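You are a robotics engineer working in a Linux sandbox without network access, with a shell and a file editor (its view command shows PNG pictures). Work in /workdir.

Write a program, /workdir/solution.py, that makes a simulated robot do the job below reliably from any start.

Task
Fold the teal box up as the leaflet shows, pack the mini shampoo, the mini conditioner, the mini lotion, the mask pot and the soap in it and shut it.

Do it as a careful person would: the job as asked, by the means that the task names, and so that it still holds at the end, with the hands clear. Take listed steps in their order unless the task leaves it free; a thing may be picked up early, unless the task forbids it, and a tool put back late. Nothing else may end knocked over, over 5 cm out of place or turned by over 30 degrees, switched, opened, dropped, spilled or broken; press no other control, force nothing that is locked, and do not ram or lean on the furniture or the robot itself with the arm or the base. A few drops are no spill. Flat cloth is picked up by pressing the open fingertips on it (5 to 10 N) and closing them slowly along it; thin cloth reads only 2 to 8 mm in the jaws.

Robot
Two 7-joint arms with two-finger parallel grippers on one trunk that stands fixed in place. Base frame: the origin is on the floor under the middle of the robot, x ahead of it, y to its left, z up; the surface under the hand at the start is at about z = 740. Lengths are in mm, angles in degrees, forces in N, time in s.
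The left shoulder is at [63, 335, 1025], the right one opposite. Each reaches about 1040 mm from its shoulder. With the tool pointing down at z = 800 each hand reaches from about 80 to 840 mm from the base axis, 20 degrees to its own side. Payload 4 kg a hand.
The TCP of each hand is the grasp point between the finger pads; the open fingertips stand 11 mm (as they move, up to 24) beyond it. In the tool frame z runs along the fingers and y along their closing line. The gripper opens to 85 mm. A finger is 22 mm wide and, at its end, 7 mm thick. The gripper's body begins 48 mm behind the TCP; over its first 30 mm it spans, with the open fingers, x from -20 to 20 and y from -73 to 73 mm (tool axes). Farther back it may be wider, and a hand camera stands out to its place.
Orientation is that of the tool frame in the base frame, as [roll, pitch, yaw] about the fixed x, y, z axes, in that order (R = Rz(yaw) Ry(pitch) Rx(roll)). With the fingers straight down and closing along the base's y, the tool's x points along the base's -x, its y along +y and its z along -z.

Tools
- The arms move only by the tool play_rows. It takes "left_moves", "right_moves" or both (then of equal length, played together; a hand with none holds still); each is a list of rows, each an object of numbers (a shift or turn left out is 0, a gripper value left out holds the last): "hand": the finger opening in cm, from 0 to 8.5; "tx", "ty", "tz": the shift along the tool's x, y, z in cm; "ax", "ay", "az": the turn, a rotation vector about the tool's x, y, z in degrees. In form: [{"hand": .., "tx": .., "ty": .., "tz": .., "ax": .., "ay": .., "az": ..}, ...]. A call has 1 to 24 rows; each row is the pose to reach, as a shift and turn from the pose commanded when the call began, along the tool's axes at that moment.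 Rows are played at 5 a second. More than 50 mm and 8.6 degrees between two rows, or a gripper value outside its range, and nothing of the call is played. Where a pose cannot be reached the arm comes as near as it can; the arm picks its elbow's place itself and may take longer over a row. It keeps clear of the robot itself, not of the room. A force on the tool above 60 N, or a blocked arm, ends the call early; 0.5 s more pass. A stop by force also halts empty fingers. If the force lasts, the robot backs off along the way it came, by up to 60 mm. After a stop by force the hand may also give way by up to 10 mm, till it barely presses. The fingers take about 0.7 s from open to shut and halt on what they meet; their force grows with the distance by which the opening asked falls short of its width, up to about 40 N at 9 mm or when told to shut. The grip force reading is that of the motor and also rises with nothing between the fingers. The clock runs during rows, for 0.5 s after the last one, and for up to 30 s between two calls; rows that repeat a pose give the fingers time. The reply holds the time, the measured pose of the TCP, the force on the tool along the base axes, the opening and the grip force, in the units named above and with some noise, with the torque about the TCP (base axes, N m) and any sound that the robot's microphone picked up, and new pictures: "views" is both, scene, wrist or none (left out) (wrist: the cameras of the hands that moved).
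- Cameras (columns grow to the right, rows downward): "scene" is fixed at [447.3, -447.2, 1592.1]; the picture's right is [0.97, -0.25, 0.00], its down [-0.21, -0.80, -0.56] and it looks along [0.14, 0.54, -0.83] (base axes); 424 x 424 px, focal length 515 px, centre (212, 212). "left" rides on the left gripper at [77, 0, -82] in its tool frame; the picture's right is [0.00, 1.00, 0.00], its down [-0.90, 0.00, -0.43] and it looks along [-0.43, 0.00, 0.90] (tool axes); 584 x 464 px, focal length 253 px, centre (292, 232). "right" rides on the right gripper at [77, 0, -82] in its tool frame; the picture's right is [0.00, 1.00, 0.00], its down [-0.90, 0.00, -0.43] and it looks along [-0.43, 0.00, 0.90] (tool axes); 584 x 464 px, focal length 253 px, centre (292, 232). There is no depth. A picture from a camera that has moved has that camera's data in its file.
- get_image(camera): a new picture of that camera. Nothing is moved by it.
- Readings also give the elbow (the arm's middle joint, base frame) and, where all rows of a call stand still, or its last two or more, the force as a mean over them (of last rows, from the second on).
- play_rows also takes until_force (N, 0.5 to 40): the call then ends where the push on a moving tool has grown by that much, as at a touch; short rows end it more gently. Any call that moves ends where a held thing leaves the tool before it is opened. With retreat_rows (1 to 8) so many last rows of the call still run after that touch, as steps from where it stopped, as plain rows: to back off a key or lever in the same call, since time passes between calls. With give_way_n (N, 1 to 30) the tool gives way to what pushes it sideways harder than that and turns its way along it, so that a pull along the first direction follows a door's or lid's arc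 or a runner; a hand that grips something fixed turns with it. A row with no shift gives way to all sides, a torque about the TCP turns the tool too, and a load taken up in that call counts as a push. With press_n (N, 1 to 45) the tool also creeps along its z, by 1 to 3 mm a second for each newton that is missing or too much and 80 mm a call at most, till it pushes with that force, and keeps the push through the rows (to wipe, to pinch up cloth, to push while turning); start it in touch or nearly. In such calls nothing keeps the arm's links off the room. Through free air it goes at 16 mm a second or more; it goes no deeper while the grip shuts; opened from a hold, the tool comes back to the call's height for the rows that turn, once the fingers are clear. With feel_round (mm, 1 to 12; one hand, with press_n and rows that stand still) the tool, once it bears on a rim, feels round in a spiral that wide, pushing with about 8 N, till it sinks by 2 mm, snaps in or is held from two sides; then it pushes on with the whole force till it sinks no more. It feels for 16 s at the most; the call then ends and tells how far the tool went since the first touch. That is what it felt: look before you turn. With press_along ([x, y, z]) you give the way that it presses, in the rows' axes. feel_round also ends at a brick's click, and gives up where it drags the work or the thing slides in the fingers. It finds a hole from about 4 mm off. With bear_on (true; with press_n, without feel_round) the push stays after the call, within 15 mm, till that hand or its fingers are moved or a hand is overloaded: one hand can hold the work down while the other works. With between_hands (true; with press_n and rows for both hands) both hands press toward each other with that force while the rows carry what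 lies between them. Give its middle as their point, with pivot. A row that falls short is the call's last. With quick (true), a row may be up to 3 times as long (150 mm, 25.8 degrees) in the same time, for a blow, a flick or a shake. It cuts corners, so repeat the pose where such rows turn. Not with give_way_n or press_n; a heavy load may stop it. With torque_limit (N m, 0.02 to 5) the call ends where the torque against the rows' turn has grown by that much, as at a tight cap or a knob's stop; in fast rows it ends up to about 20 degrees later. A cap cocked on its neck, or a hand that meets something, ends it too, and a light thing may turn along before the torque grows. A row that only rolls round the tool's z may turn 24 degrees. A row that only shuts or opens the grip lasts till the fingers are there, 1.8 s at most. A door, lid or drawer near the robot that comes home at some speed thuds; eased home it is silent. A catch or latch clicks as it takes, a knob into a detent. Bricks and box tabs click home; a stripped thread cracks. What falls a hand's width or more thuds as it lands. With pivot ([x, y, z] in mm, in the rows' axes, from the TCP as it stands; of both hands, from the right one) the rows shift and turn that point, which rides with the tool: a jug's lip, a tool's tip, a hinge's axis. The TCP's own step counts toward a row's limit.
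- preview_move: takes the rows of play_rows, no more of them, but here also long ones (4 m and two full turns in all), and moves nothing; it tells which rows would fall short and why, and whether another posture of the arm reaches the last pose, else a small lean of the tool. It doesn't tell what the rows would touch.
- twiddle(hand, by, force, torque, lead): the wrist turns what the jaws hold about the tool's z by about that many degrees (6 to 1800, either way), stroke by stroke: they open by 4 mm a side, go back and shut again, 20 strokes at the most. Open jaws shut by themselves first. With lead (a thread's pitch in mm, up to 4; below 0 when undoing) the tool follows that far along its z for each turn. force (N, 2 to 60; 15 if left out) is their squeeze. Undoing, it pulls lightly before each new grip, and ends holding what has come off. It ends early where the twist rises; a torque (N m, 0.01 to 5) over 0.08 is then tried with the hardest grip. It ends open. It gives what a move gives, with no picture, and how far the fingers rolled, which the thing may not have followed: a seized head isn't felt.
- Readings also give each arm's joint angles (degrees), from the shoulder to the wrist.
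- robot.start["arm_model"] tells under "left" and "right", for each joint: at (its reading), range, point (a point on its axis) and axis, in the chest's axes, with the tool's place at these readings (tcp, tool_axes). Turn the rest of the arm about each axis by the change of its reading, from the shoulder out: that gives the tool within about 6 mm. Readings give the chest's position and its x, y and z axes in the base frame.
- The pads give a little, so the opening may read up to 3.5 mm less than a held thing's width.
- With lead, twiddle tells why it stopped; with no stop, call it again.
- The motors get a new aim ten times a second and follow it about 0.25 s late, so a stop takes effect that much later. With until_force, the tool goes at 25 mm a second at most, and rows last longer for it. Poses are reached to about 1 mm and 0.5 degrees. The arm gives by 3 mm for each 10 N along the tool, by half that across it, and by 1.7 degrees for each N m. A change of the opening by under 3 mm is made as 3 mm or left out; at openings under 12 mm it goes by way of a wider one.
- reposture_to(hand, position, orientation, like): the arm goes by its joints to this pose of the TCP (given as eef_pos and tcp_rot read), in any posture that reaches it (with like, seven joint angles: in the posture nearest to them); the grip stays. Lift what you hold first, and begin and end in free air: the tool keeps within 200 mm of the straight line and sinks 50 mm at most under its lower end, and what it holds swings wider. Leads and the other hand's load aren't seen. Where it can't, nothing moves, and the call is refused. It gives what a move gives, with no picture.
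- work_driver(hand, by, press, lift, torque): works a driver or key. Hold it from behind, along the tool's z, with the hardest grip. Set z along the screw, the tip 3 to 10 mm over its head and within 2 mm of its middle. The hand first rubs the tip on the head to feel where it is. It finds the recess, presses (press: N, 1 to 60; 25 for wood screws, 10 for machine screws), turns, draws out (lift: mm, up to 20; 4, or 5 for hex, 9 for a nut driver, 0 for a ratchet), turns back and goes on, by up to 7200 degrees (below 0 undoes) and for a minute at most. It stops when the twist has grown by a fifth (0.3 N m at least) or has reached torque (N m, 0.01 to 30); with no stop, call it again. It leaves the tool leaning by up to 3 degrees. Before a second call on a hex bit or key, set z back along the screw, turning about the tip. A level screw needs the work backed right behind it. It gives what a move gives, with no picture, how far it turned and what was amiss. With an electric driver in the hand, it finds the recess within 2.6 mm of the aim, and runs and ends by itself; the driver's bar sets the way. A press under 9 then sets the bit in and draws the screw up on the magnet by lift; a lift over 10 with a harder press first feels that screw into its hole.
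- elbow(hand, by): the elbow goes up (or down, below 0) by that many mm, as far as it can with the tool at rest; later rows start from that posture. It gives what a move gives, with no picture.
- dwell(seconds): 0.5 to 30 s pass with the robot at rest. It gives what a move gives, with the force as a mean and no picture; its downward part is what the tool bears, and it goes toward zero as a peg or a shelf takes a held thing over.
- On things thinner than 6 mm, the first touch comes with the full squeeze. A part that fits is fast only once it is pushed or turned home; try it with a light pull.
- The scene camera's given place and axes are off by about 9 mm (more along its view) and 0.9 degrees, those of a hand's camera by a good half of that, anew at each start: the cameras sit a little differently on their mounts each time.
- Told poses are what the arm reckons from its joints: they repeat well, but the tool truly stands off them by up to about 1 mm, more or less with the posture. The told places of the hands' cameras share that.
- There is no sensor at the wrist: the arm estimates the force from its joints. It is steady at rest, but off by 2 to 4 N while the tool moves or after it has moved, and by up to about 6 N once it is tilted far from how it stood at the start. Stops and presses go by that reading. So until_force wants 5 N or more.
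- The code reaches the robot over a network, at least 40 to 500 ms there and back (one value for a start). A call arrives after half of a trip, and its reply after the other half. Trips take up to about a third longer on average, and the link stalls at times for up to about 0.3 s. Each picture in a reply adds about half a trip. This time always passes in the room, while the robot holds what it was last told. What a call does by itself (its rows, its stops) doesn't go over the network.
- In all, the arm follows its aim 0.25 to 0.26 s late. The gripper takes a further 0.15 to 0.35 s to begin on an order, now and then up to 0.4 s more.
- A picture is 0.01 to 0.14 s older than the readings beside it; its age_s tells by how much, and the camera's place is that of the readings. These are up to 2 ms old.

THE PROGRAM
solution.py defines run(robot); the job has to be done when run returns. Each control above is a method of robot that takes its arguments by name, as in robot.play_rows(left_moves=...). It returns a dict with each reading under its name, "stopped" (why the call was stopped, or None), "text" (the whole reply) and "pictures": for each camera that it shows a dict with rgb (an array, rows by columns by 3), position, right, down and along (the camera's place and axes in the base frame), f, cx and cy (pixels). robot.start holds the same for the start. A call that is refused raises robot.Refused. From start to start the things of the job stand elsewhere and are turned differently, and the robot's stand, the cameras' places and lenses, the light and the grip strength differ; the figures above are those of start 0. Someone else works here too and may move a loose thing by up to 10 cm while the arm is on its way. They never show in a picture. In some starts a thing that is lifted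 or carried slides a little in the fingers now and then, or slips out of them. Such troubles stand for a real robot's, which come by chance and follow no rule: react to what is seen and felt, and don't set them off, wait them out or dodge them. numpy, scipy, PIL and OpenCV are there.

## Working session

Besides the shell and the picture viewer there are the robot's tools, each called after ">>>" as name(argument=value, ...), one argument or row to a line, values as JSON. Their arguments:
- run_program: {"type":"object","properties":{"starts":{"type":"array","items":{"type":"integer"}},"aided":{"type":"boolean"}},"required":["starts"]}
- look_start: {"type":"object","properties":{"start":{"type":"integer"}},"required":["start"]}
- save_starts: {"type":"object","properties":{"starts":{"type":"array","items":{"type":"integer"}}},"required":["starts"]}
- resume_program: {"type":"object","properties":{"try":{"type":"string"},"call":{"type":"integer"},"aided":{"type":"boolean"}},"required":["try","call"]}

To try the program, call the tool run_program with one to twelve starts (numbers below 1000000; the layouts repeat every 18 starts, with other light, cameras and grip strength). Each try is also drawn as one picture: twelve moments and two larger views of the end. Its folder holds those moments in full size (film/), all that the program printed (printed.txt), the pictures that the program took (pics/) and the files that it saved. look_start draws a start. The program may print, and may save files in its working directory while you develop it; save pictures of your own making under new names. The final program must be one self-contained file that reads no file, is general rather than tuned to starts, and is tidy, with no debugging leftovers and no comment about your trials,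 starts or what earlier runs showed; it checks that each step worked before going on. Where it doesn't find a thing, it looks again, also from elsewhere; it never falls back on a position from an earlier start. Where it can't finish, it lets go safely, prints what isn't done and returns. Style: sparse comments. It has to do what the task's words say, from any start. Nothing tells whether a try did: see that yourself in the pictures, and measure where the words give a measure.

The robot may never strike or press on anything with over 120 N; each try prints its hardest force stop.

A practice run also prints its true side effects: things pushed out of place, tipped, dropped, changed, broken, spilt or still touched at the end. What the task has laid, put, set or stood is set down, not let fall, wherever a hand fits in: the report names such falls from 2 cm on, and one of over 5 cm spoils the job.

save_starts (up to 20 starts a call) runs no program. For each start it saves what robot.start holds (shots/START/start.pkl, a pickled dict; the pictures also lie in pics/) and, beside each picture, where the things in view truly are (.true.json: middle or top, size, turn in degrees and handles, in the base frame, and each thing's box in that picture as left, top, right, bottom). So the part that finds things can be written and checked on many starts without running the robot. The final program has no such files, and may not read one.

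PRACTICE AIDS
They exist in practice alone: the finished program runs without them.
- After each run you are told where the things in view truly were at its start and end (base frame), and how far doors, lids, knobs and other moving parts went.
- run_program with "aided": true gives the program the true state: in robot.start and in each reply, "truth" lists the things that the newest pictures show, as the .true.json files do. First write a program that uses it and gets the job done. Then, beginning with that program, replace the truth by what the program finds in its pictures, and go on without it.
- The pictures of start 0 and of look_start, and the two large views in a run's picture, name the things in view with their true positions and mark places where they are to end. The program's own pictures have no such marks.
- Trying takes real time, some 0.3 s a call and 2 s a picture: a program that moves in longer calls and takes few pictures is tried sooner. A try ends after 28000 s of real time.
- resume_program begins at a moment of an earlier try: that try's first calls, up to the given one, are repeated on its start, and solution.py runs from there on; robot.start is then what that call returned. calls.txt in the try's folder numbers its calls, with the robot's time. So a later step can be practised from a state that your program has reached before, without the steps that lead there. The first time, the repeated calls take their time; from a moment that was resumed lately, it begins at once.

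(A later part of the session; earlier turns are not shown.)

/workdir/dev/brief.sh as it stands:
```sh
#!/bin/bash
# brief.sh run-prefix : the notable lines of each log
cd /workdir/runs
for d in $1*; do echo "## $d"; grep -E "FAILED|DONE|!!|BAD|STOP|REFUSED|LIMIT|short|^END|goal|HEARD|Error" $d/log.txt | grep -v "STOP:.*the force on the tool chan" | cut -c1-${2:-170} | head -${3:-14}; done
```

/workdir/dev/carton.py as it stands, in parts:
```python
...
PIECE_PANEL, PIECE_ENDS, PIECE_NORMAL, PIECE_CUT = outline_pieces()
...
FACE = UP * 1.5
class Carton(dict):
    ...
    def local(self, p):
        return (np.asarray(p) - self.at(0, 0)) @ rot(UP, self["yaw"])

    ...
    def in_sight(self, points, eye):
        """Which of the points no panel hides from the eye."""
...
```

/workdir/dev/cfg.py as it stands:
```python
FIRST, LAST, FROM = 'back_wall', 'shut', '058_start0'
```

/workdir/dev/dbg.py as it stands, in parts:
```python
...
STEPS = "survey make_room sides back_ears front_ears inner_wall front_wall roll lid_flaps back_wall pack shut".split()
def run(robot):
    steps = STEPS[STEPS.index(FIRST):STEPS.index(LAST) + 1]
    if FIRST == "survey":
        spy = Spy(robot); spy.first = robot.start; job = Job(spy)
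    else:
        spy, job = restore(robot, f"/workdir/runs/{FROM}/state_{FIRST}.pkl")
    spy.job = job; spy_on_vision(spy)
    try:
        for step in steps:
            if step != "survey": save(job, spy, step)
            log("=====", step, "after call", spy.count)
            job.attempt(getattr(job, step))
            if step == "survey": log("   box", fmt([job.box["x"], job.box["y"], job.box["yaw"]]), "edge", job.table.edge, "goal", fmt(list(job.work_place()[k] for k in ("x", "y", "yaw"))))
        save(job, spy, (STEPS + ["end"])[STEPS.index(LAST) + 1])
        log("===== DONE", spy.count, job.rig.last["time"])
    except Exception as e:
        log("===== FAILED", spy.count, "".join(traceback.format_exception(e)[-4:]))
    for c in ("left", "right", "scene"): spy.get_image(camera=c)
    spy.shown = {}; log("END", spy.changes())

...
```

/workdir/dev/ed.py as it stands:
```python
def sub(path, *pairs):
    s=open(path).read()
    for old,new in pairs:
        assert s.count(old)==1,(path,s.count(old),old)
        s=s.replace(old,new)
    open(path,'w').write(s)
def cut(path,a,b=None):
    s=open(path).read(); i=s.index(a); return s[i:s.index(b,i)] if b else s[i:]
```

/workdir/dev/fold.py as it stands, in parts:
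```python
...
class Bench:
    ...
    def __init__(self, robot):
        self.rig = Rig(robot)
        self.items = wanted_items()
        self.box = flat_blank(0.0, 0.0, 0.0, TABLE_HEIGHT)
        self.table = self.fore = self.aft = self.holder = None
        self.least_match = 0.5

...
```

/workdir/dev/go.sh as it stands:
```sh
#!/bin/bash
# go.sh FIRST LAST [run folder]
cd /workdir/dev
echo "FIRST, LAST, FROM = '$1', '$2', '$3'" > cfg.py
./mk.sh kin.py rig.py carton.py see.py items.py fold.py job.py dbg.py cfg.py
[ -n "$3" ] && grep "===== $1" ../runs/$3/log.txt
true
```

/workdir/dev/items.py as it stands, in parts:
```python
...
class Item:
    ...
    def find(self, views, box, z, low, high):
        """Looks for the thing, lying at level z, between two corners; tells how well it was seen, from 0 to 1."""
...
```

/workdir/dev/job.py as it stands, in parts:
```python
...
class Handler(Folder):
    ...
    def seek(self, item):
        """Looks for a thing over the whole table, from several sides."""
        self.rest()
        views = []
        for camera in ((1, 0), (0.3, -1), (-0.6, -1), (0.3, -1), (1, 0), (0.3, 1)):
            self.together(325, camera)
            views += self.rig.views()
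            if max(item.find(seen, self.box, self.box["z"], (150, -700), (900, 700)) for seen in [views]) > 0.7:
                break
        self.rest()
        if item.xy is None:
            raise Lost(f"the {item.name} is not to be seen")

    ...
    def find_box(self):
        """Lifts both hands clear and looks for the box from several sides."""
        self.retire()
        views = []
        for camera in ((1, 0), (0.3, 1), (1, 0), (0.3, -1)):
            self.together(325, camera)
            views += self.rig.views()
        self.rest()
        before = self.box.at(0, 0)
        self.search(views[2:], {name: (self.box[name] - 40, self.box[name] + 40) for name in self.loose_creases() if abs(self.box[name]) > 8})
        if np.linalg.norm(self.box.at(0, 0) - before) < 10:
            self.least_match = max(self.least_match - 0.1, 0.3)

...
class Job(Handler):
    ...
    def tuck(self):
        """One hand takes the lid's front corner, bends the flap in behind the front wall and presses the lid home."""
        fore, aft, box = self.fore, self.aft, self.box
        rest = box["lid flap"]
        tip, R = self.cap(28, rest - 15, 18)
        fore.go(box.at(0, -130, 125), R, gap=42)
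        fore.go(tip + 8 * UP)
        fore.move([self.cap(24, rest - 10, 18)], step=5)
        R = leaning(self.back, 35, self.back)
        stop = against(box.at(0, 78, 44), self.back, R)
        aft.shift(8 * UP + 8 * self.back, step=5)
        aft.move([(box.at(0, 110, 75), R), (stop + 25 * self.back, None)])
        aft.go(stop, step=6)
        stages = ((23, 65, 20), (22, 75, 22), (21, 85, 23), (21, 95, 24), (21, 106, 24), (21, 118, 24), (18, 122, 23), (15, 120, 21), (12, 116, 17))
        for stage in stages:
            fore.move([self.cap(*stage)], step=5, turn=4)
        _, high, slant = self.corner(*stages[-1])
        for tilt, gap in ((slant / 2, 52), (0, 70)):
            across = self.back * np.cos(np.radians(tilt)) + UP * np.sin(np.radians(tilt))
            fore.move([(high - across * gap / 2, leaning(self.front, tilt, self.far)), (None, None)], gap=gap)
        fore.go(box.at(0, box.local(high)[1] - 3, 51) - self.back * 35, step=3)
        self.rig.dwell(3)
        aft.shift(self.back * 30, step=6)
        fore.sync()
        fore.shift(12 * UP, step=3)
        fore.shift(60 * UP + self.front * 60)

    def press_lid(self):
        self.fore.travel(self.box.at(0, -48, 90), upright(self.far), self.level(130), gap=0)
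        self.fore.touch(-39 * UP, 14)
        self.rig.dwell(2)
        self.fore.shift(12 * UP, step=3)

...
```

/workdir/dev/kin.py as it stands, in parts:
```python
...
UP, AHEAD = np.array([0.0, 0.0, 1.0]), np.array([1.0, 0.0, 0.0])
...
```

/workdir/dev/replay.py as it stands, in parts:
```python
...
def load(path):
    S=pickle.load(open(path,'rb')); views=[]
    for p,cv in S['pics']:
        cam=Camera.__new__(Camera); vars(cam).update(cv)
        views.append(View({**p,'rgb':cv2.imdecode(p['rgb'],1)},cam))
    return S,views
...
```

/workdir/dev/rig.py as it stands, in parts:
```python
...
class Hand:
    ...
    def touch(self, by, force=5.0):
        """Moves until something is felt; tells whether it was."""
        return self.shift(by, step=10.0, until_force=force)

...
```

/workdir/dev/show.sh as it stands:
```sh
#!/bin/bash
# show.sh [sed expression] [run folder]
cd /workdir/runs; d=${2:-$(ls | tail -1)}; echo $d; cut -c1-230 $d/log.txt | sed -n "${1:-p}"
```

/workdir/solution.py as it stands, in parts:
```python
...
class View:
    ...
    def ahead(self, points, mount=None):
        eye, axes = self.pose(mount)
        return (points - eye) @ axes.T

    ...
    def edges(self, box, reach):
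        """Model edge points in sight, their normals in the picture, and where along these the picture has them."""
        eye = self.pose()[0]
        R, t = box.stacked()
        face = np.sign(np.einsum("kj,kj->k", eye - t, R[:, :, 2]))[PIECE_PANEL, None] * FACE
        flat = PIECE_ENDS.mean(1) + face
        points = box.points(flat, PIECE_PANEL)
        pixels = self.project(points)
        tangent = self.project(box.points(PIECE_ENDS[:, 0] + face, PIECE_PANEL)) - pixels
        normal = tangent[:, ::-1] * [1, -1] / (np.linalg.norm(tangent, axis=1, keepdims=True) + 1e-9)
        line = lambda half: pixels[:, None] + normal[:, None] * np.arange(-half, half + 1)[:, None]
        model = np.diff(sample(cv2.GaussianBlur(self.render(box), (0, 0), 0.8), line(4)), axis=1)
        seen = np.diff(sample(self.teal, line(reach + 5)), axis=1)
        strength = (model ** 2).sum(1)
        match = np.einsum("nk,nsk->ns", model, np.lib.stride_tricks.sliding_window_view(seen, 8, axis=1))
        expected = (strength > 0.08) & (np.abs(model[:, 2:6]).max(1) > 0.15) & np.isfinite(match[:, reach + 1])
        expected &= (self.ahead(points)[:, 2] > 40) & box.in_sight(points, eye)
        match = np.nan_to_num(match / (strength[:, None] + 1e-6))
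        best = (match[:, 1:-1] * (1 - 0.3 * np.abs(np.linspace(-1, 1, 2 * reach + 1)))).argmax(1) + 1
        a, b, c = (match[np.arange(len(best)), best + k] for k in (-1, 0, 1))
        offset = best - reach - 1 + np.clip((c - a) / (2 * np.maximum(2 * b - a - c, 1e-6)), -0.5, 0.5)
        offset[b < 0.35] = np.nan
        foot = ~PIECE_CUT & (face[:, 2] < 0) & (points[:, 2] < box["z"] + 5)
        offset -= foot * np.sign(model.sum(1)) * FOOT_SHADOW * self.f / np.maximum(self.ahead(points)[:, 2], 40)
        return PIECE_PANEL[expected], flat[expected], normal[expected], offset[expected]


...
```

```bash
cd /workdir/dev; python3 - <<'EOF'
from ed import *
sub('dbg.py',('''    steps = STEPS[STEPS.index(FIRST):STEPS.index(LAST) + 1]
    if FIRST == "survey":''','''    global FIRST, FROM
    if FIRST == "auto":
        import glob
        for path in sorted(glob.glob(f"/workdir/runs/{FROM}*/state_*.pkl")):
            last = pickle.load(open(path, "rb"))["last"]
            if np.abs(np.array(last["left_joint angles"] + last["right_joint angles"]) - (robot.start["left_joint angles"] + robot.start["right_joint angles"])).max() < 0.25 and abs(last["time"] - robot.start["time"]) < 3:
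                FIRST, FROM = path.split("state_")[1][:-4], path.split("/")[-2]
                break
    steps = STEPS[STEPS.index(FIRST):STEPS.index(LAST) + 1]
    if FIRST == "survey":'''))
EOF
./go.sh auto shut 058 2>/dev/null; grep "===== back_wall\|===== sides\|===== pack" ../runs/058*/log.txt
```

```text
../runs/058_start0/log.txt:===== sides after call 70
../runs/058_start0/log.txt:===== back_wall after call 359
../runs/058_start1/log.txt:===== sides after call 75
../runs/058_start1/log.txt:===== back_wall after call 363
../runs/058_start10/log.txt:===== sides after call 61
../runs/058_start14/log.txt:===== sides after call 69
../runs/058_start14/log.txt:===== back_wall after call 343
../runs/058_start14/log.txt:===== pack after call 383
../runs/058_start2/log.txt:===== sides after call 71
../runs/058_start5/log.txt:===== sides after call 75
../runs/058_start5/log.txt:===== back_wall after call 353
```

>>> resume_program(
  try="058_start0",
  call=359,
  aided=true,
)

```text
start 0: the program ran to its end; ended at 1018 s after 229 calls; force stops 0; side effects: none; picture: runs/062_start0/film.png
truly, at the start (base frame, mm): teal box middle [552.0, 200.0, 741.0], turned -173.0 degrees; mini shampoo middle [619.0, 455.0, 750.0], turned 78.0 degrees; teal box inside top [552.0, 198.0, 743.0], turned -173.0 degrees; mini conditioner middle [503.0, 464.0, 750.0], turned -15.0 degrees; mini lotion middle [685.0, -203.0, 750.0], turned -99.0 degrees; mask pot middle [412.0, 461.0, 751.0], turned 54.0 degrees; soap middle [554.0, -186.0, 750.0], turned -64.0 degrees; teal box right lid wing middle [446.0, -17.0, 741.0], turned to 0.0 degrees (shut 90.0, open 0.0); teal box right back ear middle [423.0, 82.0, 741.0], turned to 0.0 degrees (shut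 90.0, open 0.0); teal box inner wall middle [532.0, 358.0, 741.0], turned to -0.0 degrees (shut 90.0, open 0.0); teal box wall top middle [536.0, 330.0, 741.0], turned to -0.0 degrees (shut 90.0, open 0.0); teal box front wall middle [539.0, 302.0, 741.0], turned to -0.0 degrees (shut 90.0, open 0.0); teal box right side middle [411.0, 183.0, 741.0], turned to 0.0 degrees (shut 90.0, open 0.0); teal box right front ear middle [398.0, 285.0, 741.0], turned to -0.0 degrees (shut 90.0, open 0.0); teal box lid middle [576.0, 2.0, 741.0], turned to 0.0 degrees (shut 90.0, open 0.0); teal box back wall middle [564.0, 99.0, 741.0], turned to -0.0 degrees (shut 90.0, open 0.0)
truly, at the end (base frame, mm): teal box inside top [462.0, 72.0, 743.0], turned 180.0 degrees; teal box wall top middle [462.0, 147.0, 793.0], turned to 88.2 degrees (shut 90.0, open 0.0); teal box front wall middle [462.0, 151.0, 767.0], turned to 89.4 degrees (shut 90.0, open 0.0); teal box inner wall middle [462.0, 144.0, 768.0], turned to 91.0 degrees (shut 90.0, open 0.0); teal box lid flap middle [462.0, 139.0, 768.0], turned to 86.2 degrees (shut 90.0, open 0.0); teal box lid middle [462.0, 67.0, 791.0], turned to 93.6 degrees (shut 90.0, open 0.0); teal box right lid wing middle [350.0, 70.0, 771.0], turned to 89.9 degrees (shut 90.0, open 0.0); teal box right side middle [345.0, 74.0, 767.0], turned to 89.5 degrees (shut 90.0, open 0.0); teal box left lid wing middle [574.0, 69.0, 771.0], turned to 89.4 degrees (shut 90.0, open 0.0); teal box left side middle [579.0, 73.0, 767.0], turned to 89.5 degrees (shut 90.0, open 0.0); teal box back wall middle [462.0, -4.0, 767.0], turned to 87.6 degrees (shut 90.0, open 0.0)
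truly, parts that move: teal box right lid wing turns from 90 (shut) to 0 (open) degrees: 0 at the start, 0 to 159.7 on the way, 89.9 at the end; teal box right back ear turns from 90 (shut) to 0 (open) degrees: 0 at the start, -73 to 156.3 on the way, 89.4 at the end; teal box inner wall turns from 90 (shut) to 0 (open) degrees: -0 at the start, -0 to 137.2 on the way, 91 at the end; teal box wall top turns from 90 (shut) to 0 (open) degrees: -0 at the start, -0.2 to 90.5 on the way, 88.2 at the end; teal box front wall turns from 90 (shut) to 0 (open) degrees: -0 at the start, -0.2 to 90.5 on the way, 89.4 at the end; teal box right side turns from 90 (shut) to 0 (open) degrees: 0 at the start, -0.5 to 159.3 on the way, 89.5 at the end; teal box right front ear turns from 90 (shut) to 0 (open) degrees: -0 at the start, -73.1 to 161.8 on the way, 89.6 at the end; teal box lid turns from 90 (shut) to 0 (open) degrees: 0 at the start, -0.1 to 93.6 on the way, 93.6 at the end
```

```bash
cd /workdir/dev; ./brief.sh 062 200; ./show.sh '/===== shut/,$p' | cut -c1-200 | head -90
```

```text
## 062_start0
   446 SEE BAD 110/227 0.4s err(1,-1,0)  
   !! Lost the box does not look as expected
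===== DONE 585 1016.1
END fw=89 wt=88 iw=91 bw=88 l=94 lf=86 rs=90 rbe=89 rfe=90 rlw=90 ls=90 lbe=90 lfe=90 llw=89 x=462 y=74 yaw=180 z=740
062_start0
===== shut after call 528
529 t922 rest>travel:225 L(25,-273,220) 
530 t926 rest>travel:225 R(18,408,220) 
   532 SEE ok 147/161 0.3s err(2,-2,-0)  
533 t930 press_wall>travel:225 L(1,-72,82) q(64,30,39,126,-32,13,-90) 
534 t931 press_wall>press:905 L(0,-72,61) q(59,31,33,127,-35,9,-88) 
535 t932 press>bear:245 L(1,-71,55)F(3,-2,19) q(57,32,30,127,-36,6,-88) 
536 t934 press>bear:245 L(1,-70,54)F(7,-2,33) q(57,32,30,128,-36,6,-88) 
537 t935 press>bear:250 L(1,-70,54)F(4,-2,32) q(57,32,30,128,-36,5,-88) 
538 t937 press>bear:245 L(1,-70,54)F(7,-3,45) q(56,32,29,128,-36,4,-88) 
539 t938 press>bear:250 L(1,-70,54)F(4,-3,44) q(56,32,29,128,-36,4,-88) 
540 t940 let_go>ease_off:257 L(-0,-71,78) q(63,30,38,126,-33,12,-89) 
541 t942 inspect>travel:225 L(0,-110,149) 
   543 SEE ok 128/134 0.2s err(0,-1,-0)  
544 t946 swing_lid>travel:225 L(0,-93,25) 
545 t947 travel>settle:191 L(-1,-93,27) 
546 t948 shut>swing_lid:1550 L(-0,-83,27) 
547 t953 push_lid>travel:225 R(-1,316,37) 
548 t959 swing_lid>push_lid:1167 R(-0,116,144) l=4
549 t962 swing_lid>push_lid:1167 R(-0,13,87)F(-1,4,5) bw=90 l=64 y=71 conditioner(417,37,753,2) pot(452,92,754,0)
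550 t963 shut>swing_lid:1554 L(-0,-124,27) soap(392,94,753,0)
551 t966 shut>tuck:1561 L(-0,-130,125)g42 
552 t967 shut>tuck:1562 L(-1,-47,121)g42 
553 t968 shut>tuck:1563 L(-0,-51,103)g42 
554 t970 shut>tuck:1566 R(-0,21,94) 
555 t971 shut>tuck:1567 R(0,111,37) 
556 t973 shut>tuck:1568 R(-0,87,37) 
557 t974 shut>tuck:1571 L(-1,-50,99)g42 bw=89 l=68 lf=65
558 t975 shut>tuck:1571 L(-1,-50,94)F(-1,-4,3)g42 bw=87 l=72
559 t976 shut>tuck:1571 L(-1,-48,91)g42 l=75 lf=73
560 t977 shut>tuck:1571 L(-1,-47,88)F(-1,-4,5)g42 lf=81
561 t978 shut>tuck:1571 L(-1,-43,86)F(0,-5,4)g42 lf=92
562 t979 shut>tuck:1571 L(-1,-38,85)F(1,-6,4)g42 lf=104
563 t980 shut>tuck:1571 L(-1,-38,80)F(-0,-6,5)g42 l=77 lf=106 y=69
564 t981 shut>tuck:1571 L(-1,-40,75)F(-1,-5,5)g42 l=79 lf=104
565 t982 shut>tuck:1571 L(-1,-42,72)F(2,-4,5)g43 lf=101
566 t983 shut>tuck:1575 L(0,-45,73)F(1,-2,4)g52 lf=93 y=72 shampoo(513,37,753,2) lotion(525,92,753,2)
567 t984 shut>tuck:1575 L(-0,-55,75)g70 l=81 y=74 conditioner(417,40,753,2) pot(452,95,754,0)
568 t987 shut>tuck:1576 L(-1,-58,52)g70 l=93 lf=86
569 t990 shut>tuck:1577 
570 t992 shut>tuck:1578 R(-0,117,37) 
571 t994 shut>tuck:1580 L(-0,-58,64)g70 
572 t995 shut>tuck:1581 L(-0,-118,124)g70 
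573 t997 rest>travel:225 L(25,-272,221) 
574 t1002 rest>travel:225 R(19,408,220) 
   576 SEE ok 164/215 0.6s err(1,-1,-0) bw=85/88 l=94/94 
577 t1005 press_lid>travel:225 L(-1,-48,91) 
578 t1007 press_lid>touch:240 L(-1,-49,52) 
579 t1010 shut>press_lid:1586 
580 t1012 shut>press_lid:1587 L(-1,-48,64) 
581 t1014 rest>travel:225 L(26,-268,220) 
582 t1015 travel>settle:191 L(25,-267,220) 
583 t1016 rest>travel:225 R(19,413,220) 
   585 SEE ok 160/213 1.0s err(1,-1,-1) bw=85/88 l=94/94 
===== DONE 585 1016.1
END fw=89 wt=88 iw=91 bw=88 l=94 lf=86 rs=90 rbe=89 rfe=90 rlw=90 ls=90 lbe=90 lfe=90 llw=89 x=462 y=74 yaw=180 z=740
```

View /workdir/runs/062_start0/film.png

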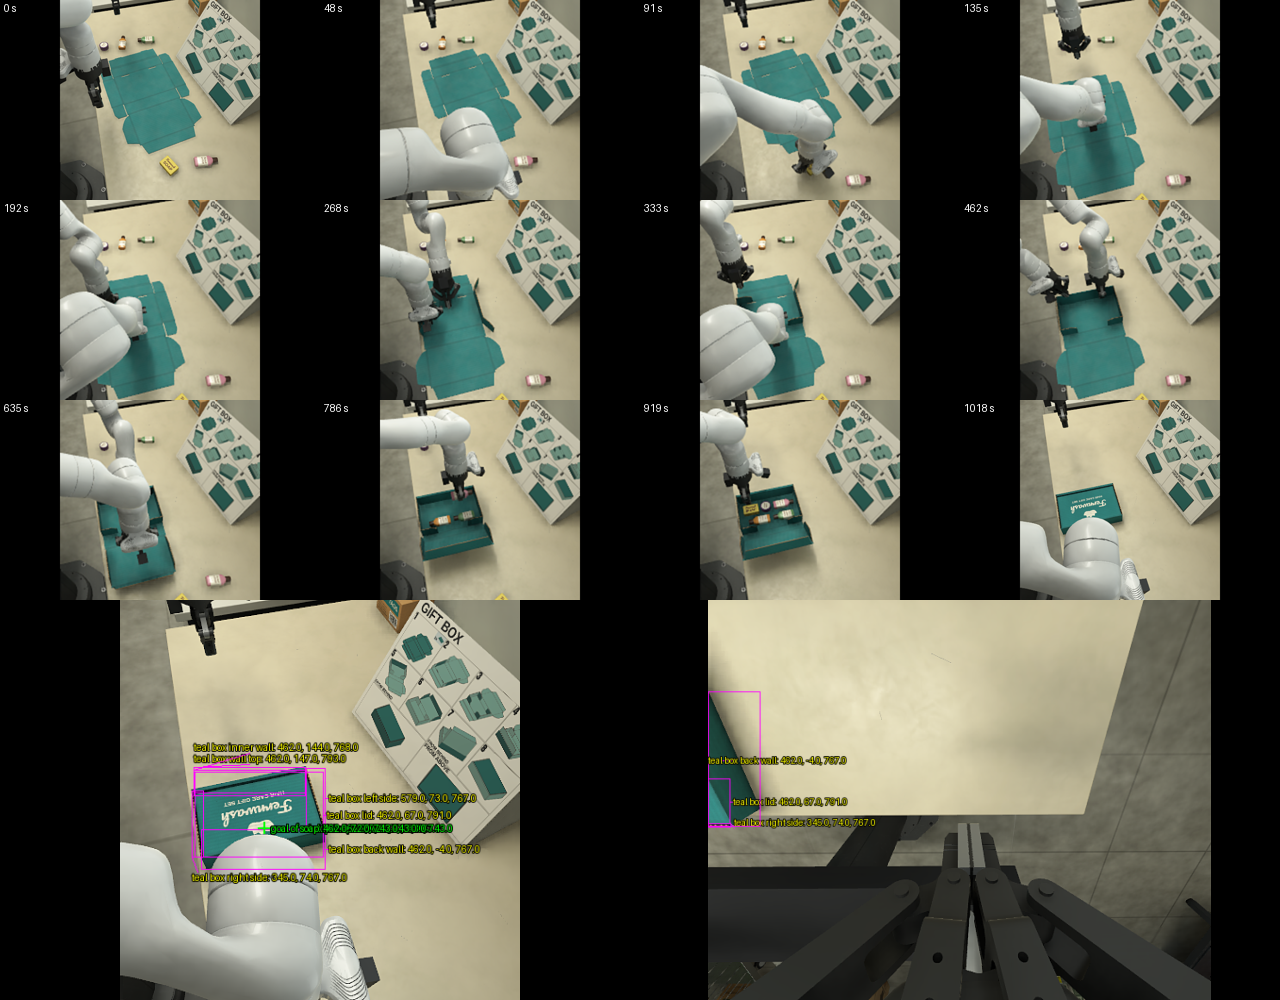

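```bash
cd /workdir/dev; ./show.sh '/^43[0-9] /,/^47[0-9] /p' | cut -c1-170 | head -40; cat replay.py | head -40
```

```text
062_start0
430 t762 stow>set_down:1338 L(39,34,100)g43 
431 t763 pack>stow:1517 L(0,-5,135)g70 
   432 FIND mini conditioner 0.98 at(415,28,180) err(-2,-1,0)
433 t767 rest>travel:225 L(24,-276,220) 
434 t770 approach>travel:225 R(-231,339,100)g71 
435 t771 travel>settle:191 R(-230,338,101)g71 
   436 FIND mini lotion 1.12 at(701,-276,351) err(-1,1,0)
437 t773 pick>travel:225 R(-230,339,100)g54 
438 t774 travel>settle:191 R(-232,338,99)g54 
439 t775 pack>pick:1310 R(-231,337,33)g54 
440 t777 pick>touch:240 R(-231,337,6)g54 
441 t779 pack>pick:1312 R(-231,337,4)g34 
442 t780 pack>stow:1504 R(-231,337,39)g34 lotion(702,-275,785,2)
443 t784 pack>stow:1505 R(-140,55,77)g34 lotion(612,8,824,2)
444 t786 pack>stow:1506 R(-49,-22,76)g34 lotion(521,86,823,2)
   446 SEE BAD 110/227 0.4s err(1,-1,0)  
   !! Lost the box does not look as expected
447 t789 lower>touch:240 R(-48,-22,15)g34 lotion(521,86,761,2)
448 t791 set_down>touch:240 R(-48,-22,7)g34 STOP:stopped in row 2 (right hand): the force on the tool changed by as muc lotion(521,86,753,2)
449 t792 retire>set_down:1337 R(-48,-22,8)g43 y=66 yaw=-180 shampoo(513,31,753,2) conditioner(417,33,753,2) lotion(521,89,753,2)
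450 t794 retire>set_down:1338 R(-48,-22,101)g43 
451 t796 rest>travel:225 L(24,-277,220) 
452 t800 rest>travel:225 R(19,404,220) 
453 t801 travel>settle:191 R(21,403,219) 
454 t802 find_box>together:1197 L(-7,-225,325) R(-7,352,325) 
457 t806 find_box>together:1197 L(-7,-226,325) R(-8,352,325) 
460 t809 find_box>together:1197 L(-7,-226,326) R(-8,352,325) 
463 t813 find_box>together:1197 L(-7,-226,325) R(-8,352,325) 
466 t816 rest>travel:225 L(24,-275,220) 
467 t820 rest>travel:225 R(21,404,220) 
   467 SEE ok 777/842 5.0s err(-0,-2,0) bw=40/40 lf=60/62 rbe=91/89 rlw=92/90 lbe=92/90 llw=91/90 
468 t828 rest>travel:225 R(22,405,220) 
469 t831 approach>travel:225 L(-49,-21,216)g70 
470 t833 travel>settle:191 L(-50,-22,214)g70 
from off import *
def load(path):
    S=pickle.load(open(path,'rb')); views=[]
    for p,cv in S['pics']:
        cam=Camera.__new__(Camera); vars(cam).update(cv)
        views.append(View({**p,'rgb':cv2.imdecode(p['rgb'],1)},cam))
    return S,views
def draw(view,*boxes):
    im=np.clip(view.rgb*200,0,255).astype(np.uint8); im[np.isnan(view.teal),2]=150
    for box,col in zip(boxes,((255,0,0),(255,255,0))):
        r=(view.render(box)>0.5).astype(np.uint8)
        im[cv2.morphologyEx(r,cv2.MORPH_GRADIENT,np.ones((2,2),np.uint8))>0]=col
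    return im
if __name__=='__main__':
    ims=[]
    for a in sys.argv[1:]:
        run,n=a.split(':'); S,views=load(glob.glob('/workdir/runs/%s/looks/%04d_*.pkl'%(run,int(n)))[0])
        ims+=[draw(v,Carton(S['true'] or S['box'])) for v in views[:2]]
    while len(ims)%min(3,len(ims)): ims.append(ims[0]*0)
    n=min(3,len(ims)); cv2.imwrite('/workdir/pics/v.png',np.vstack([np.hstack(ims[k:k+n]) for k in range(0,len(ims),n)])[...,::-1])
```

```bash
cd /workdir/dev; cat t10.py | head -30; python3 t10.py 062_start0:446:0 062_start0:446:1; grep -h "SEE" ../runs/05[78]*/log.txt ../runs/062*/log.txt | awk '{split($4,a,"/"); r=a[1]/a[2]; if (r<0.62) print}' | cut -c1-120 | head -30
```

```text
from replay import *
class B(Bench):
    def __init__(s): pass
ims=[]
for a in sys.argv[1:]:
    run,n,*ks=a.split(':')
    S,views=load('/workdir/runs/%s/looks/%04d_refit.pkl'%(run,int(n)))
    b=B(); b.least_match=.5; b.box=Carton(S['box']); b.box.update(LOCKED if b.box['wall top']>80 else {}); b.holder=len(views)==1; b.refit(views,S['what'])
    print(a,b.support,{''.join(w[0] for w in k.split()):'%.0f/%.0f'%(b.box[k],S['true'][k]) for k in b.box if abs(b.box[k]-S['true'][k])>2})
    for k in ks or range(len(views)):
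        v=views[int(k)]; im=draw(v)
        panel,flat,normal,offset=v.edges(b.box,4); close=np.abs(offset)<2.2
        for p,o,c in zip(v.project(b.box.points(flat,panel)),offset,close): cv2.circle(im,tuple(np.int32(p+.5)),2,(0,255,0) if c else (255,0,0) if np.isnan(o) else (255,255,0),-1)
        ims.append(im)
while len(ims)%min(3,len(ims)): ims.append(ims[0]*0)
n=min(3,len(ims)); cv2.imwrite('/workdir/pics/v.png',np.vstack([np.hstack(ims[k:k+n]) for k in range(0,len(ims),n)])[...,::-1])
062_start0:446:0 [110. 227.] {}
062_start0:446:1 [110. 227.] {}
   282 SEE ok 171/296 0.1s err(-0,-1,0)  
   140 SEE BAD 27/56 0.3s err(1,2,-0) rbe=-12/-43 ls=84/84 lbe=-8/-11 lfe=-32/-11 
   177 SEE ok 46/80 0.2s err(-0,1,-0) ls=83/84 
   223 SEE ok 71/125 0.3s err(-1,0,0) ls=91/83 lbe=84/85 
   126 SEE BAD 24/45 0.1s err(-7,3,0) ls=28/41 
   206 SEE BAD 8/14 0.2s err(2,-0,2) ls=85/83 
   242 SEE BAD 8/15 0.2s err(3,-0,2) ls=85/83 
   446 SEE BAD 110/227 0.4s err(1,-1,0)  
```

View /workdir/pics/v.png

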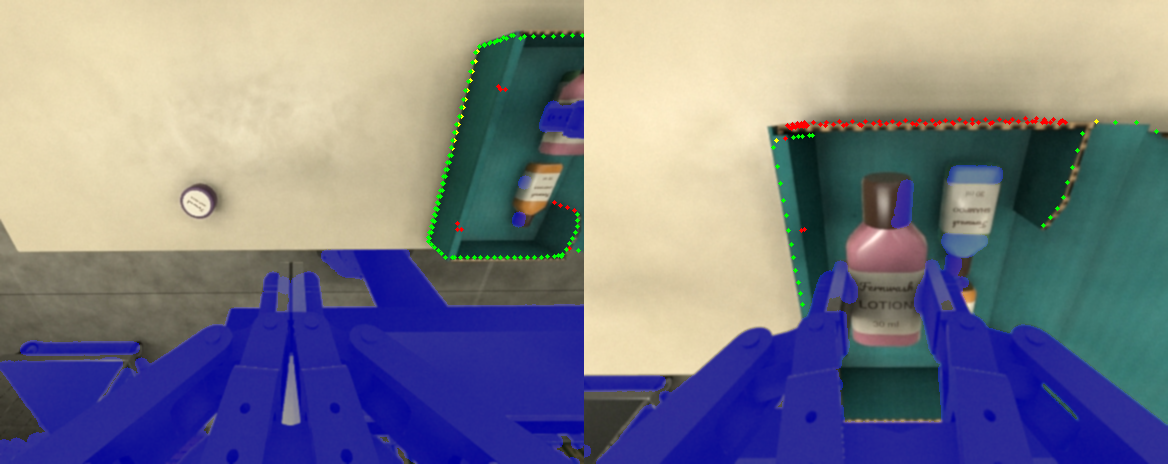

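```bash
cd /workdir/dev; cat t9.py; time python3 t9.py 058 | tail -8; python3 - <<'EOF'
from ed import *
sub('see.py',('''        face = np.sign(np.einsum("kj,kj->k", eye - t, R[:, :, 2]))[PIECE_PANEL, None] * FACE
''','''        height = np.einsum("kj,kj->k", eye - t, R[:, :, 2])[PIECE_PANEL]
        face = np.sign(height)[:, None] * FACE
'''),
('''        expected &= (self.ahead(points)[:, 2] > 40) & box.in_sight(points, eye)
''','''        depth = self.ahead(points)[:, 2]
        expected &= (depth > 40) & (np.abs(height) > 0.08 * depth) & box.in_sight(points, eye)
'''),
('''np.maximum(self.ahead(points)[:, 2], 40)''','''np.maximum(depth, 40)'''))
EOF
python3 t9.py 058 | tail -8;  python3 t10.py 062_start0:446:1
```

```text
from replay import *
import re
class B(Bench):
    def __init__(s): pass
rows=[]
for path in sorted(sum([glob.glob('/workdir/runs/%s*/looks/*refit.pkl'%a) for a in sys.argv[1:] if a[0]!='-'],[])):
    S,views=load(path)
    if not S['true']: continue
    run=path.split('/')[3]; n=int(os.path.basename(path)[:4])
    lines=open('/workdir/runs/%s/log.txt'%run).read().split('\n')
    prev=[l for l in lines if re.match(r'\d+ t',l) and int(l.split()[0])<=n][-1]
    b=B(); b.least_match=.5; b.box=Carton(S['box']); b.box.update(LOCKED if b.box['wall top']>80 else {}); b.holder=bool(re.search(r' [lr]\([^)]*\)F\([-\d]+,[-\d]+,[34]\d\)',prev))
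    ok=b.refit(views,S['what']); t=S['true']; e=[b.box['x']-t['x'],b.box['y']-t['y'],wrap(b.box['yaw']-t['yaw'])]
    ea={k:b.box[k]-t[k] for k in S['what']}
    f,x=b.support; rows.append(e+[max(map(abs,ea.values()),default=0),f/max(x,1)])
    if not ok or max(map(abs,e))>3 or rows[-1][3]>6 or f<0.7*x or '-v' in sys.argv: print(run,n,'H'*b.holder,ok,'%d/%d'%(f,x),np.round(e,1).tolist(),{''.join(w[0] for w in k.split()):'%.0f/%.0f'%(b.box[k],t[k]) for k,v in ea.items() if abs(v)>3})
rows=np.array(rows); print(len(rows),'rms',np.sqrt((rows[:,:4]**2).mean(0)).round(2).tolist(),'share',rows[:,4].mean().round(3))
058_start2 109  True 161/187 [2.5, 1.0, -0.3] {'rs': '32/1'}
058_start2 118 H True 163/191 [3.3, 1.4, -0.4] {'rs': '25/1', 'rfe': '7/0'}
058_start2 124 H True 160/187 [2.8, 1.4, -0.4] {'rs': '31/1', 'rfe': '6/0'}
058_start2 130 H True 163/187 [2.9, 1.5, -0.4] {'rs': '31/1', 'rfe': '6/0'}
058_start2 141  True 157/176 [2.0, 0.8, -0.4] {'rs': '32/0'}
058_start2 149 H True 165/191 [2.5, 1.2, -0.4] {'rs': '13/0', 'rfe': '-10/0'}
058_start5 124 H True 142/187 [-0.9, 1.5, 0.3] {'ls': '34/42'}
187 rms [1.02, 1.02, 0.4, 6.01] share 0.891
058_start2 109  True 161/187 [2.5, 1.0, -0.3] {'rs': '32/1'}
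058_start2 118 H True 163/191 [3.3, 1.4, -0.4] {'rs': '25/1', 'rfe': '7/0'}
058_start2 124 H True 160/187 [2.8, 1.4, -0.4] {'rs': '31/1', 'rfe': '6/0'}
058_start2 130 H True 163/187 [2.9, 1.5, -0.4] {'rs': '31/1', 'rfe': '6/0'}
058_start2 141  True 157/176 [2.0, 0.8, -0.4] {'rs': '32/0'}
058_start2 149 H True 165/191 [2.5, 1.2, -0.4] {'rs': '13/0', 'rfe': '-10/0'}
058_start5 124 H True 142/187 [-0.9, 1.5, 0.3] {'ls': '34/42'}
187 rms [1.01, 1.02, 0.4, 6.01] share 0.891
062_start0:446:1 [110. 185.] {}
real	0m46.546s
user	0m38.955s
sys	0m3.504s
```

```bash
cd /workdir/runs; grep -E "(shampoo|conditioner|lotion|pot|soap)\(" 05[5-9]*/log.txt 06*/log.txt | grep -vE "put_aside|stow|touch|set_down|lower" | cut -c1-200 | head -20; grep -h FIND 05[5-9]*/log.txt 06*/log.txt | awk '{for(i=1;i<=NF;i++) if ($i ~ /^[01]\.[0-9]+$/ && $i<0.75) print}' | head -20
```

```text
055_start11/log.txt:126 t195 clear_way>pick:1249 R(60,-245,4)g40 soap(647,-270,750,0)
057_start11/log.txt:449 t744 pack>pick:1251 R(-43,-327,5)g34 lotion(412,-388,751,3)
057_start11/log.txt:466 t769 pack>pick:1249 L(48,518,34)g63 pot(477,515,751,0)
057_start11/log.txt:524 t858 shut>let_go:859 R(-8,-72,68) x=438 shampoo(393,-34,753,2) conditioner(489,-34,753,2) lotion(380,-90,753,2) pot(453,-90,754,0) soap(507,-92,753,0)
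057_start11/log.txt:545 t894 shut>tuck:1491 R(0,-44,84)F(1,-6,-0)g43 lf=87 lotion(380,-87,753,2)
057_start11/log.txt:552 t906 shut>tuck:1496 R(1,-67,54)F(1,-5,8)g45 wt=91 iw=88 l=86 lf=95 x=440 y=-89 shampoo(394,-51,753,2) conditioner(490,-51,753,2) lotion(381,-107,753,2) pot(455,-107,754,0) soap
057_start11/log.txt:555 t914 shut>tuck:1500 R(-0,-65,61)g44 STOP:stopped in row 4 (right hand): the held thing left the tool; the comma lf=91 y=-87 conditioner(490,-48,753,2)
058_start14/log.txt:398 t762 settle>send:261 L(-58,35,74)g34 shampoo(568,36,820,1)
058_start14/log.txt:429 t818 settle>send:261 L(38,36,75)g34 conditioner(471,34,820,2)
058_start14/log.txt:449 t859 settle>send:261 R(-68,-23,73)g34 lotion(577,91,819,0)
062_start0/log.txt:549 t962 swing_lid>push_lid:1167 R(-0,13,87)F(-1,4,5) bw=90 l=64 y=71 conditioner(417,37,753,2) pot(452,92,754,0)
062_start0/log.txt:550 t963 shut>swing_lid:1554 L(-0,-124,27) soap(392,94,753,0)
062_start0/log.txt:566 t983 shut>tuck:1575 L(0,-45,73)F(1,-2,4)g52 lf=93 y=72 shampoo(513,37,753,2) lotion(525,92,753,2)
062_start0/log.txt:567 t984 shut>tuck:1575 L(-0,-55,75)g70 l=81 y=74 conditioner(417,40,753,2) pot(452,95,754,0)
   26 FIND mask pot 0.68 at(336,432,0) err(-2,0,0)
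   26 FIND mask pot 0.68 at(336,432,0) err(-2,0,0)
   26 FIND mask pot 0.73 at(492,454,0) err(-1,1,0)
   473 FIND mask pot 0.63 at(472,528,0) err(-3,3,0)
   26 FIND mask pot 0.74 at(411,461,0) err(-1,0,0)
   26 FIND mask pot 0.68 at(336,432,0) err(-2,0,0)
   26 FIND mask pot 0.74 at(588,471,0) err(3,1,0)
```

```bash
cd /workdir/dev; ./show.sh '/^46[2-9] /,/^48[0-9] /p' 057_start11 | cut -c1-170 | head -24; python3 - <<'EOF'
from ed import *
sub('fold.py',("self.least_match = 0.5","self.least_match = 0.42"))
sub('job.py',("box.local(high)[1] - 3, 51)","box.local(high)[1] - 3, 52.5)"),("self.fore.touch(-39 * UP, 14)","self.fore.touch(-37.5 * UP, 14)"),
("max(self.least_match - 0.1, 0.3)","max(self.least_match - 0.06, 0.3)"),
('''            if max(item.find(seen, self.box, self.box["z"], (150, -700), (900, 700)) for seen in [views]) > 0.7:''','''            if item.find(views, self.box, self.box["z"], (150, -700), (900, 700)) > 0.7:'''))
EOF
./go.sh survey shut
```

```text
057_start11
462 t765 approach>travel:201 L(49,518,99)g70 
   463 FIND mask pot 1.32 at(491,454,0) err(-2,1,0)
464 t767 pick>travel:201 L(47,519,99)g63 
465 t768 travel>settle:164 L(48,518,99)g63 
466 t769 pack>pick:1249 L(48,518,34)g63 pot(477,515,751,0)
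467 t771 pick>touch:212 L(48,518,7)g63 pot(475,525,751,0)
468 t773 pack>pick:1251 L(48,518,1)g12 
469 t775 pack>pick:1255 L(48,518,6)g59 
470 t776 pack>pick:1256 L(48,518,101)g59 
471 t777 rest>travel:201 R(-2,-276,220) 
472 t779 approach>travel:201 L(48,518,99)g70 
   473 FIND mask pot 0.63 at(472,528,0) err(-3,3,0)
474 t780 rest>travel:201 R(-2,-276,220) 
475 t782 approach>travel:201 L(28,591,101)g70 LIMIT6 
   476 FIND mask pot 1.33 at(473,526,0) err(-2,1,0)
477 t784 pick>travel:201 L(28,590,100)g63 LIMIT6 
478 t785 pack>pick:1249 L(29,590,34)g63 LIMIT6 
479 t787 pick>touch:212 L(29,590,7)g63 LIMIT6 
480 t789 pack>pick:1251 L(29,590,4)g43 LIMIT6 
```

>>> run_program(
  starts=[3,4,6,7,9,12,13,15,16,17,20,28],
  aided=true,
)

```text
start 3: the program ran to its end; ended at 950 s after 540 calls; force stops 0; side effects: none; picture: runs/063_start3/film.png
truly, at the start (base frame, mm): teal box middle [483.0, 66.0, 741.0], turned -176.0 degrees; mini shampoo middle [650.0, 284.0, 750.0], turned 154.0 degrees; teal box inside top [483.0, 64.0, 743.0], turned -176.0 degrees; mini conditioner middle [540.0, 395.0, 750.0], turned -102.0 degrees; mini lotion middle [620.0, -359.0, 750.0], turned 45.0 degrees; mask pot middle [378.0, 289.0, 751.0], turned 25.0 degrees; soap middle [411.0, -378.0, 750.0], turned -98.0 degrees; teal box lid middle [498.0, -133.0, 741.0], turned to 0.0 degrees (shut 90.0, open 0.0); teal box inner wall middle [471.0, 225.0, 741.0], turned to -0.0 degrees (shut 90.0, open 0.0); teal box wall top middle [473.0, 196.0, 741.0], turned to -0.0 degrees (shut 90.0, open 0.0); teal box front wall middle [475.0, 168.0, 741.0], turned to -0.0 degrees (shut 90.0, open 0.0); teal box lid flap middle [506.0, -225.0, 741.0], turned to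 0.0 degrees (shut 90.0, open 0.0); teal box back wall middle [491.0, -36.0, 741.0], turned to -0.0 degrees (shut 90.0, open 0.0); teal box left lid wing middle [630.0, -126.0, 741.0], turned to 0.0 degrees (shut 90.0, open 0.0); teal box left back ear middle [632.0, -25.0, 741.0], turned to 0.0 degrees (shut 90.0, open 0.0); teal box right lid wing middle [368.0, -146.0, 741.0], turned to 0.0 degrees (shut 90.0, open 0.0)
truly, at the end (base frame, mm): teal box inside top [453.0, 79.0, 743.0], turned 180.0 degrees; teal box wall top middle [453.0, 154.0, 793.0], turned to 88.3 degrees (shut 90.0, open 0.0); teal box front wall middle [453.0, 157.0, 767.0], turned to 89.4 degrees (shut 90.0, open 0.0); teal box lid flap middle [453.0, 146.0, 770.0], turned to 86.7 degrees (shut 90.0, open 0.0); teal box lid middle [453.0, 73.0, 792.0], turned to 93.0 degrees (shut 90.0, open 0.0); teal box right lid wing middle [341.0, 76.0, 772.0], turned to 90.0 degrees (shut 90.0, open 0.0); teal box right side middle [336.0, 81.0, 767.0], turned to 89.9 degrees (shut 90.0, open 0.0); teal box left lid wing middle [565.0, 76.0, 772.0], turned to 88.4 degrees (shut 90.0, open 0.0); teal box left side middle [570.0, 80.0, 767.0], turned to 89.4 degrees (shut 90.0, open 0.0); teal box back wall middle [453.0, 3.0, 767.0], turned to 87.5 degrees (shut 90.0, open 0.0)
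truly, parts that move: teal box lid turns from 90 (shut) to 0 (open) degrees: 0 at the start, -0.2 to 93 on the way, 93 at the end; teal box inner wall turns from 90 (shut) to 0 (open) degrees: -0 at the start, -0 to 138.5 on the way, 90.9 at the end; teal box wall top turns from 90 (shut) to 0 (open) degrees: -0 at the start, -0.1 to 90.2 on the way, 88.3 at the end; teal box front wall turns from 90 (shut) to 0 (open) degrees: -0 at the start, -0.2 to 90.6 on the way, 89.4 at the end; teal box lid flap turns from 90 (shut) to 0 (open) degrees: 0 at the start, 0 to 112.3 on the way, 86.7 at the end; teal box back wall turns from 90 (shut) to 0 (open) degrees: -0 at the start, -0.2 to 90.5 on the way, 87.5 at the end; teal box left lid wing turns from 90 (shut) to 0 (open) degrees: 0 at the start, 0 to 155.8 on the way, 88.4 at the end; teal box left back ear turns from 90 (shut) to 0 (open) degrees: 0 at the start, -69.8 to 156.2 on the way, 89.4 at the end

start 4: the program ran to its end; ended at 861 s after 526 calls; force stops 0; side effects: none; picture: runs/063_start4/film.png
truly, at the start (base frame, mm): teal box middle [385.0, 49.0, 741.0], turned -163.0 degrees; mini shampoo middle [445.0, 373.0, 750.0], turned -159.0 degrees; teal box inside top [385.0, 47.0, 743.0], turned -163.0 degrees; mini conditioner middle [589.0, 270.0, 750.0], turned 1.0 degrees; mini lotion middle [532.0, -327.0, 750.0], turned 83.0 degrees; mask pot middle [362.0, 288.0, 751.0], turned -165.0 degrees; soap middle [661.0, -344.0, 750.0], turned 39.0 degrees; teal box left lid wing middle [571.0, -105.0, 741.0], turned to 0.0 degrees (shut 90.0, open 0.0); teal box lid middle [444.0, -141.0, 741.0], turned to 0.0 degrees (shut 90.0, open 0.0); teal box left back ear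 middle [551.0, -6.0, 741.0], turned to 0.0 degrees (shut 90.0, open 0.0); teal box lid flap middle [472.0, -230.0, 741.0], turned to 0.0 degrees (shut 90.0, open 0.0); teal box back wall middle [415.0, -49.0, 741.0], turned to -0.0 degrees (shut 90.0, open 0.0); leaflet middle [774.0, -63.0, 873.0], turned -92.0 degrees; teal box left side middle [520.0, 91.0, 741.0], turned to 0.0 degrees (shut 90.0, open 0.0); teal box right lid wing middle [320.0, -184.0, 741.0], turned to 0.0 degrees (shut 90.0, open 0.0); teal box left front ear middle [490.0, 189.0, 741.0], turned to -0.0 degrees (shut 90.0, open 0.0)
truly, at the end (base frame, mm): teal box middle [431.0, 85.0, 741.0], turned -179.0 degrees; teal box wall top middle [430.0, 159.0, 793.0], turned to 88.3 degrees (shut 90.0, open 0.0); teal box front wall middle [430.0, 162.0, 767.0], turned to 89.4 degrees (shut 90.0, open 0.0); teal box lid flap middle [430.0, 150.0, 770.0], turned to 86.6 degrees (shut 90.0, open 0.0); teal box lid middle [431.0, 78.0, 792.0], turned to 93.1 degrees (shut 90.0, open 0.0); teal box left lid wing middle [543.0, 82.0, 772.0], turned to 89.7 degrees (shut 90.0, open 0.0); teal box left side middle [547.0, 86.0, 767.0], turned to 89.4 degrees (shut 90.0, open 0.0); teal box right lid wing middle [319.0, 80.0, 772.0], turned to 89.8 degrees (shut 90.0, open 0.0); teal box right side middle [314.0, 84.0, 767.0], turned to 89.4 degrees (shut 90.0, open 0.0); teal box back wall middle [431.0, 7.0, 767.0], turned to 87.6 degrees (shut 90.0, open 0.0)
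truly, parts that move: teal box left lid wing turns from 90 (shut) to 0 (open) degrees: 0 at the start, 0 to 159 on the way, 89.7 at the end; teal box lid turns from 90 (shut) to 0 (open) degrees: 0 at the start, -0.6 to 93.1 on the way, 93.1 at the end; teal box left back ear turns from 90 (shut) to 0 (open) degrees: 0 at the start, -70 to 156.3 on the way, 89.5 at the end; teal box lid flap turns from 90 (shut) to 0 (open) degrees: 0 at the start, 0 to 112.3 on the way, 86.6 at the end; teal box back wall turns from 90 (shut) to 0 (open) degrees: -0 at the start, -0.3 to 90.5 on the way, 87.6 at the end; teal box left side turns from 90 (shut) to 0 (open) degrees: 0 at the start, 0 to 158.4 on the way, 89.4 at the end; teal box right lid wing turns from 90 (shut) to 0 (open) degrees: 0 at the start, 0 to 160.2 on the way, 89.8 at the end; teal box left front ear turns from 90 (shut) to 0 (open) degrees: -0 at the start, -70 to 159.5 on the way, 89.6 at the end

start 6: the program ran to its end; ended at 961 s after 553 calls; force stops 0; side effects: none; picture: runs/063_start6/film.png
truly, at the start (base frame, mm): teal box middle [553.0, -66.0, 741.0], turned -167.0 degrees; mini shampoo middle [615.0, 395.0, 750.0], turned -18.0 degrees; teal box inside top [553.0, -67.0, 743.0], turned -167.0 degrees; mini conditioner middle [672.0, 193.0, 750.0], turned 98.0 degrees; mini lotion middle [701.0, -431.0, 750.0], turned -105.0 degrees; mask pot middle [581.0, 236.0, 751.0], turned 105.0 degrees; soap middle [594.0, -500.0, 750.0], turned 0.0 degrees; teal box right lid wing middle [469.0, -292.0, 741.0], turned to 0.0 degrees (shut 90.0, open 0.0); teal box lid middle [597.0, -260.0, 741.0], turned to 0.0 degrees (shut 90.0, open 0.0); teal box right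 back ear middle [437.0, -196.0, 741.0], turned to 0.0 degrees (shut 90.0, open 0.0); teal box inner wall middle [517.0, 90.0, 741.0], turned to -0.0 degrees (shut 90.0, open 0.0); teal box back wall middle [575.0, -165.0, 741.0], turned to -0.0 degrees (shut 90.0, open 0.0); teal box lid flap middle [617.0, -350.0, 741.0], turned to 0.0 degrees (shut 90.0, open 0.0); teal box wall top middle [524.0, 62.0, 741.0], turned to -0.0 degrees (shut 90.0, open 0.0); teal box front wall middle [530.0, 34.0, 741.0], turned to -0.0 degrees (shut 90.0, open 0.0); teal box right side middle [414.0, -97.0, 741.0], turned to 0.0 degrees (shut 90.0, open 0.0)
truly, at the end (base frame, mm): teal box inside top [462.0, 76.0, 743.0], turned -179.0 degrees; teal box wall top middle [461.0, 151.0, 793.0], turned to 88.5 degrees (shut 90.0, open 0.0); teal box front wall middle [461.0, 154.0, 767.0], turned to 89.4 degrees (shut 90.0, open 0.0); teal box lid flap middle [461.0, 143.0, 770.0], turned to 86.8 degrees (shut 90.0, open 0.0); teal box lid middle [462.0, 70.0, 792.0], turned to 93.0 degrees (shut 90.0, open 0.0); teal box right lid wing middle [350.0, 72.0, 772.0], turned to 90.0 degrees (shut 90.0, open 0.0); teal box right side middle [345.0, 76.0, 767.0], turned to 89.4 degrees (shut 90.0, open 0.0); teal box left lid wing middle [574.0, 74.0, 772.0], turned to 90.1 degrees (shut 90.0, open 0.0); teal box left side middle [579.0, 78.0, 767.0], turned to 89.4 degrees (shut 90.0, open 0.0); teal box back wall middle [463.0, 0.0, 767.0], turned to 87.5 degrees (shut 90.0, open 0.0)
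truly, parts that move: teal box right lid wing turns from 90 (shut) to 0 (open) degrees: 0 at the start, -0.1 to 159.9 on the way, 90 at the end; teal box lid turns from 90 (shut) to 0 (open) degrees: 0 at the start, -0.1 to 93 on the way, 93 at the end; teal box right back ear turns from 90 (shut) to 0 (open) degrees: 0 at the start, -70.4 to 155.9 on the way, 89.5 at the end; teal box inner wall turns from 90 (shut) to 0 (open) degrees: -0 at the start, -0 to 137.4 on the way, 90.7 at the end; teal box back wall turns from 90 (shut) to 0 (open) degrees: -0 at the start, -0.2 to 90.5 on the way, 87.5 at the end; teal box lid flap turns from 90 (shut) to 0 (open) degrees: 0 at the start, 0 to 112.2 on the way, 86.8 at the end; teal box wall top turns from 90 (shut) to 0 (open) degrees: -0 at the start, -0.1 to 90 on the way, 88.5 at the end; teal box front wall turns from 90 (shut) to 0 (open) degrees: -0 at the start, -0.2 to 90.6 on the way, 89.4 at the end

start 7: the program ran to its end; ended at 989 s after 552 calls; force stops 0; side effects: none; picture: runs/063_start7/film.png
truly, at the start (base frame, mm): teal box middle [602.0, 86.0, 741.0], turned -174.0 degrees; mini shampoo middle [544.0, 311.0, 750.0], turned -93.0 degrees; teal box inside top [602.0, 84.0, 743.0], turned -174.0 degrees; mini conditioner middle [653.0, 415.0, 750.0], turned -55.0 degrees; mini lotion middle [623.0, -310.0, 750.0], turned 102.0 degrees; mask pot middle [501.0, 393.0, 751.0], turned 110.0 degrees; soap middle [357.0, -328.0, 750.0], turned -131.0 degrees; teal box right lid wing middle [492.0, -128.0, 741.0], turned to 0.0 degrees (shut 90.0, open 0.0); teal box inner wall middle [586.0, 245.0, 741.0], turned to -0.0 degrees (shut 90.0, open 0.0); teal box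 wall top middle [589.0, 217.0, 741.0], turned to -0.0 degrees (shut 90.0, open 0.0); teal box lid flap middle [631.0, -204.0, 741.0], turned to 0.0 degrees (shut 90.0, open 0.0); teal box lid middle [622.0, -112.0, 741.0], turned to 0.0 degrees (shut 90.0, open 0.0); teal box right front ear middle [451.0, 174.0, 741.0], turned to -0.0 degrees (shut 90.0, open 0.0); teal box front wall middle [592.0, 188.0, 741.0], turned to -0.0 degrees (shut 90.0, open 0.0); teal box right back ear middle [471.0, -29.0, 741.0], turned to 0.0 degrees (shut 90.0, open 0.0); teal box back wall middle [612.0, -16.0, 741.0], turned to -0.0 degrees (shut 90.0, open 0.0)
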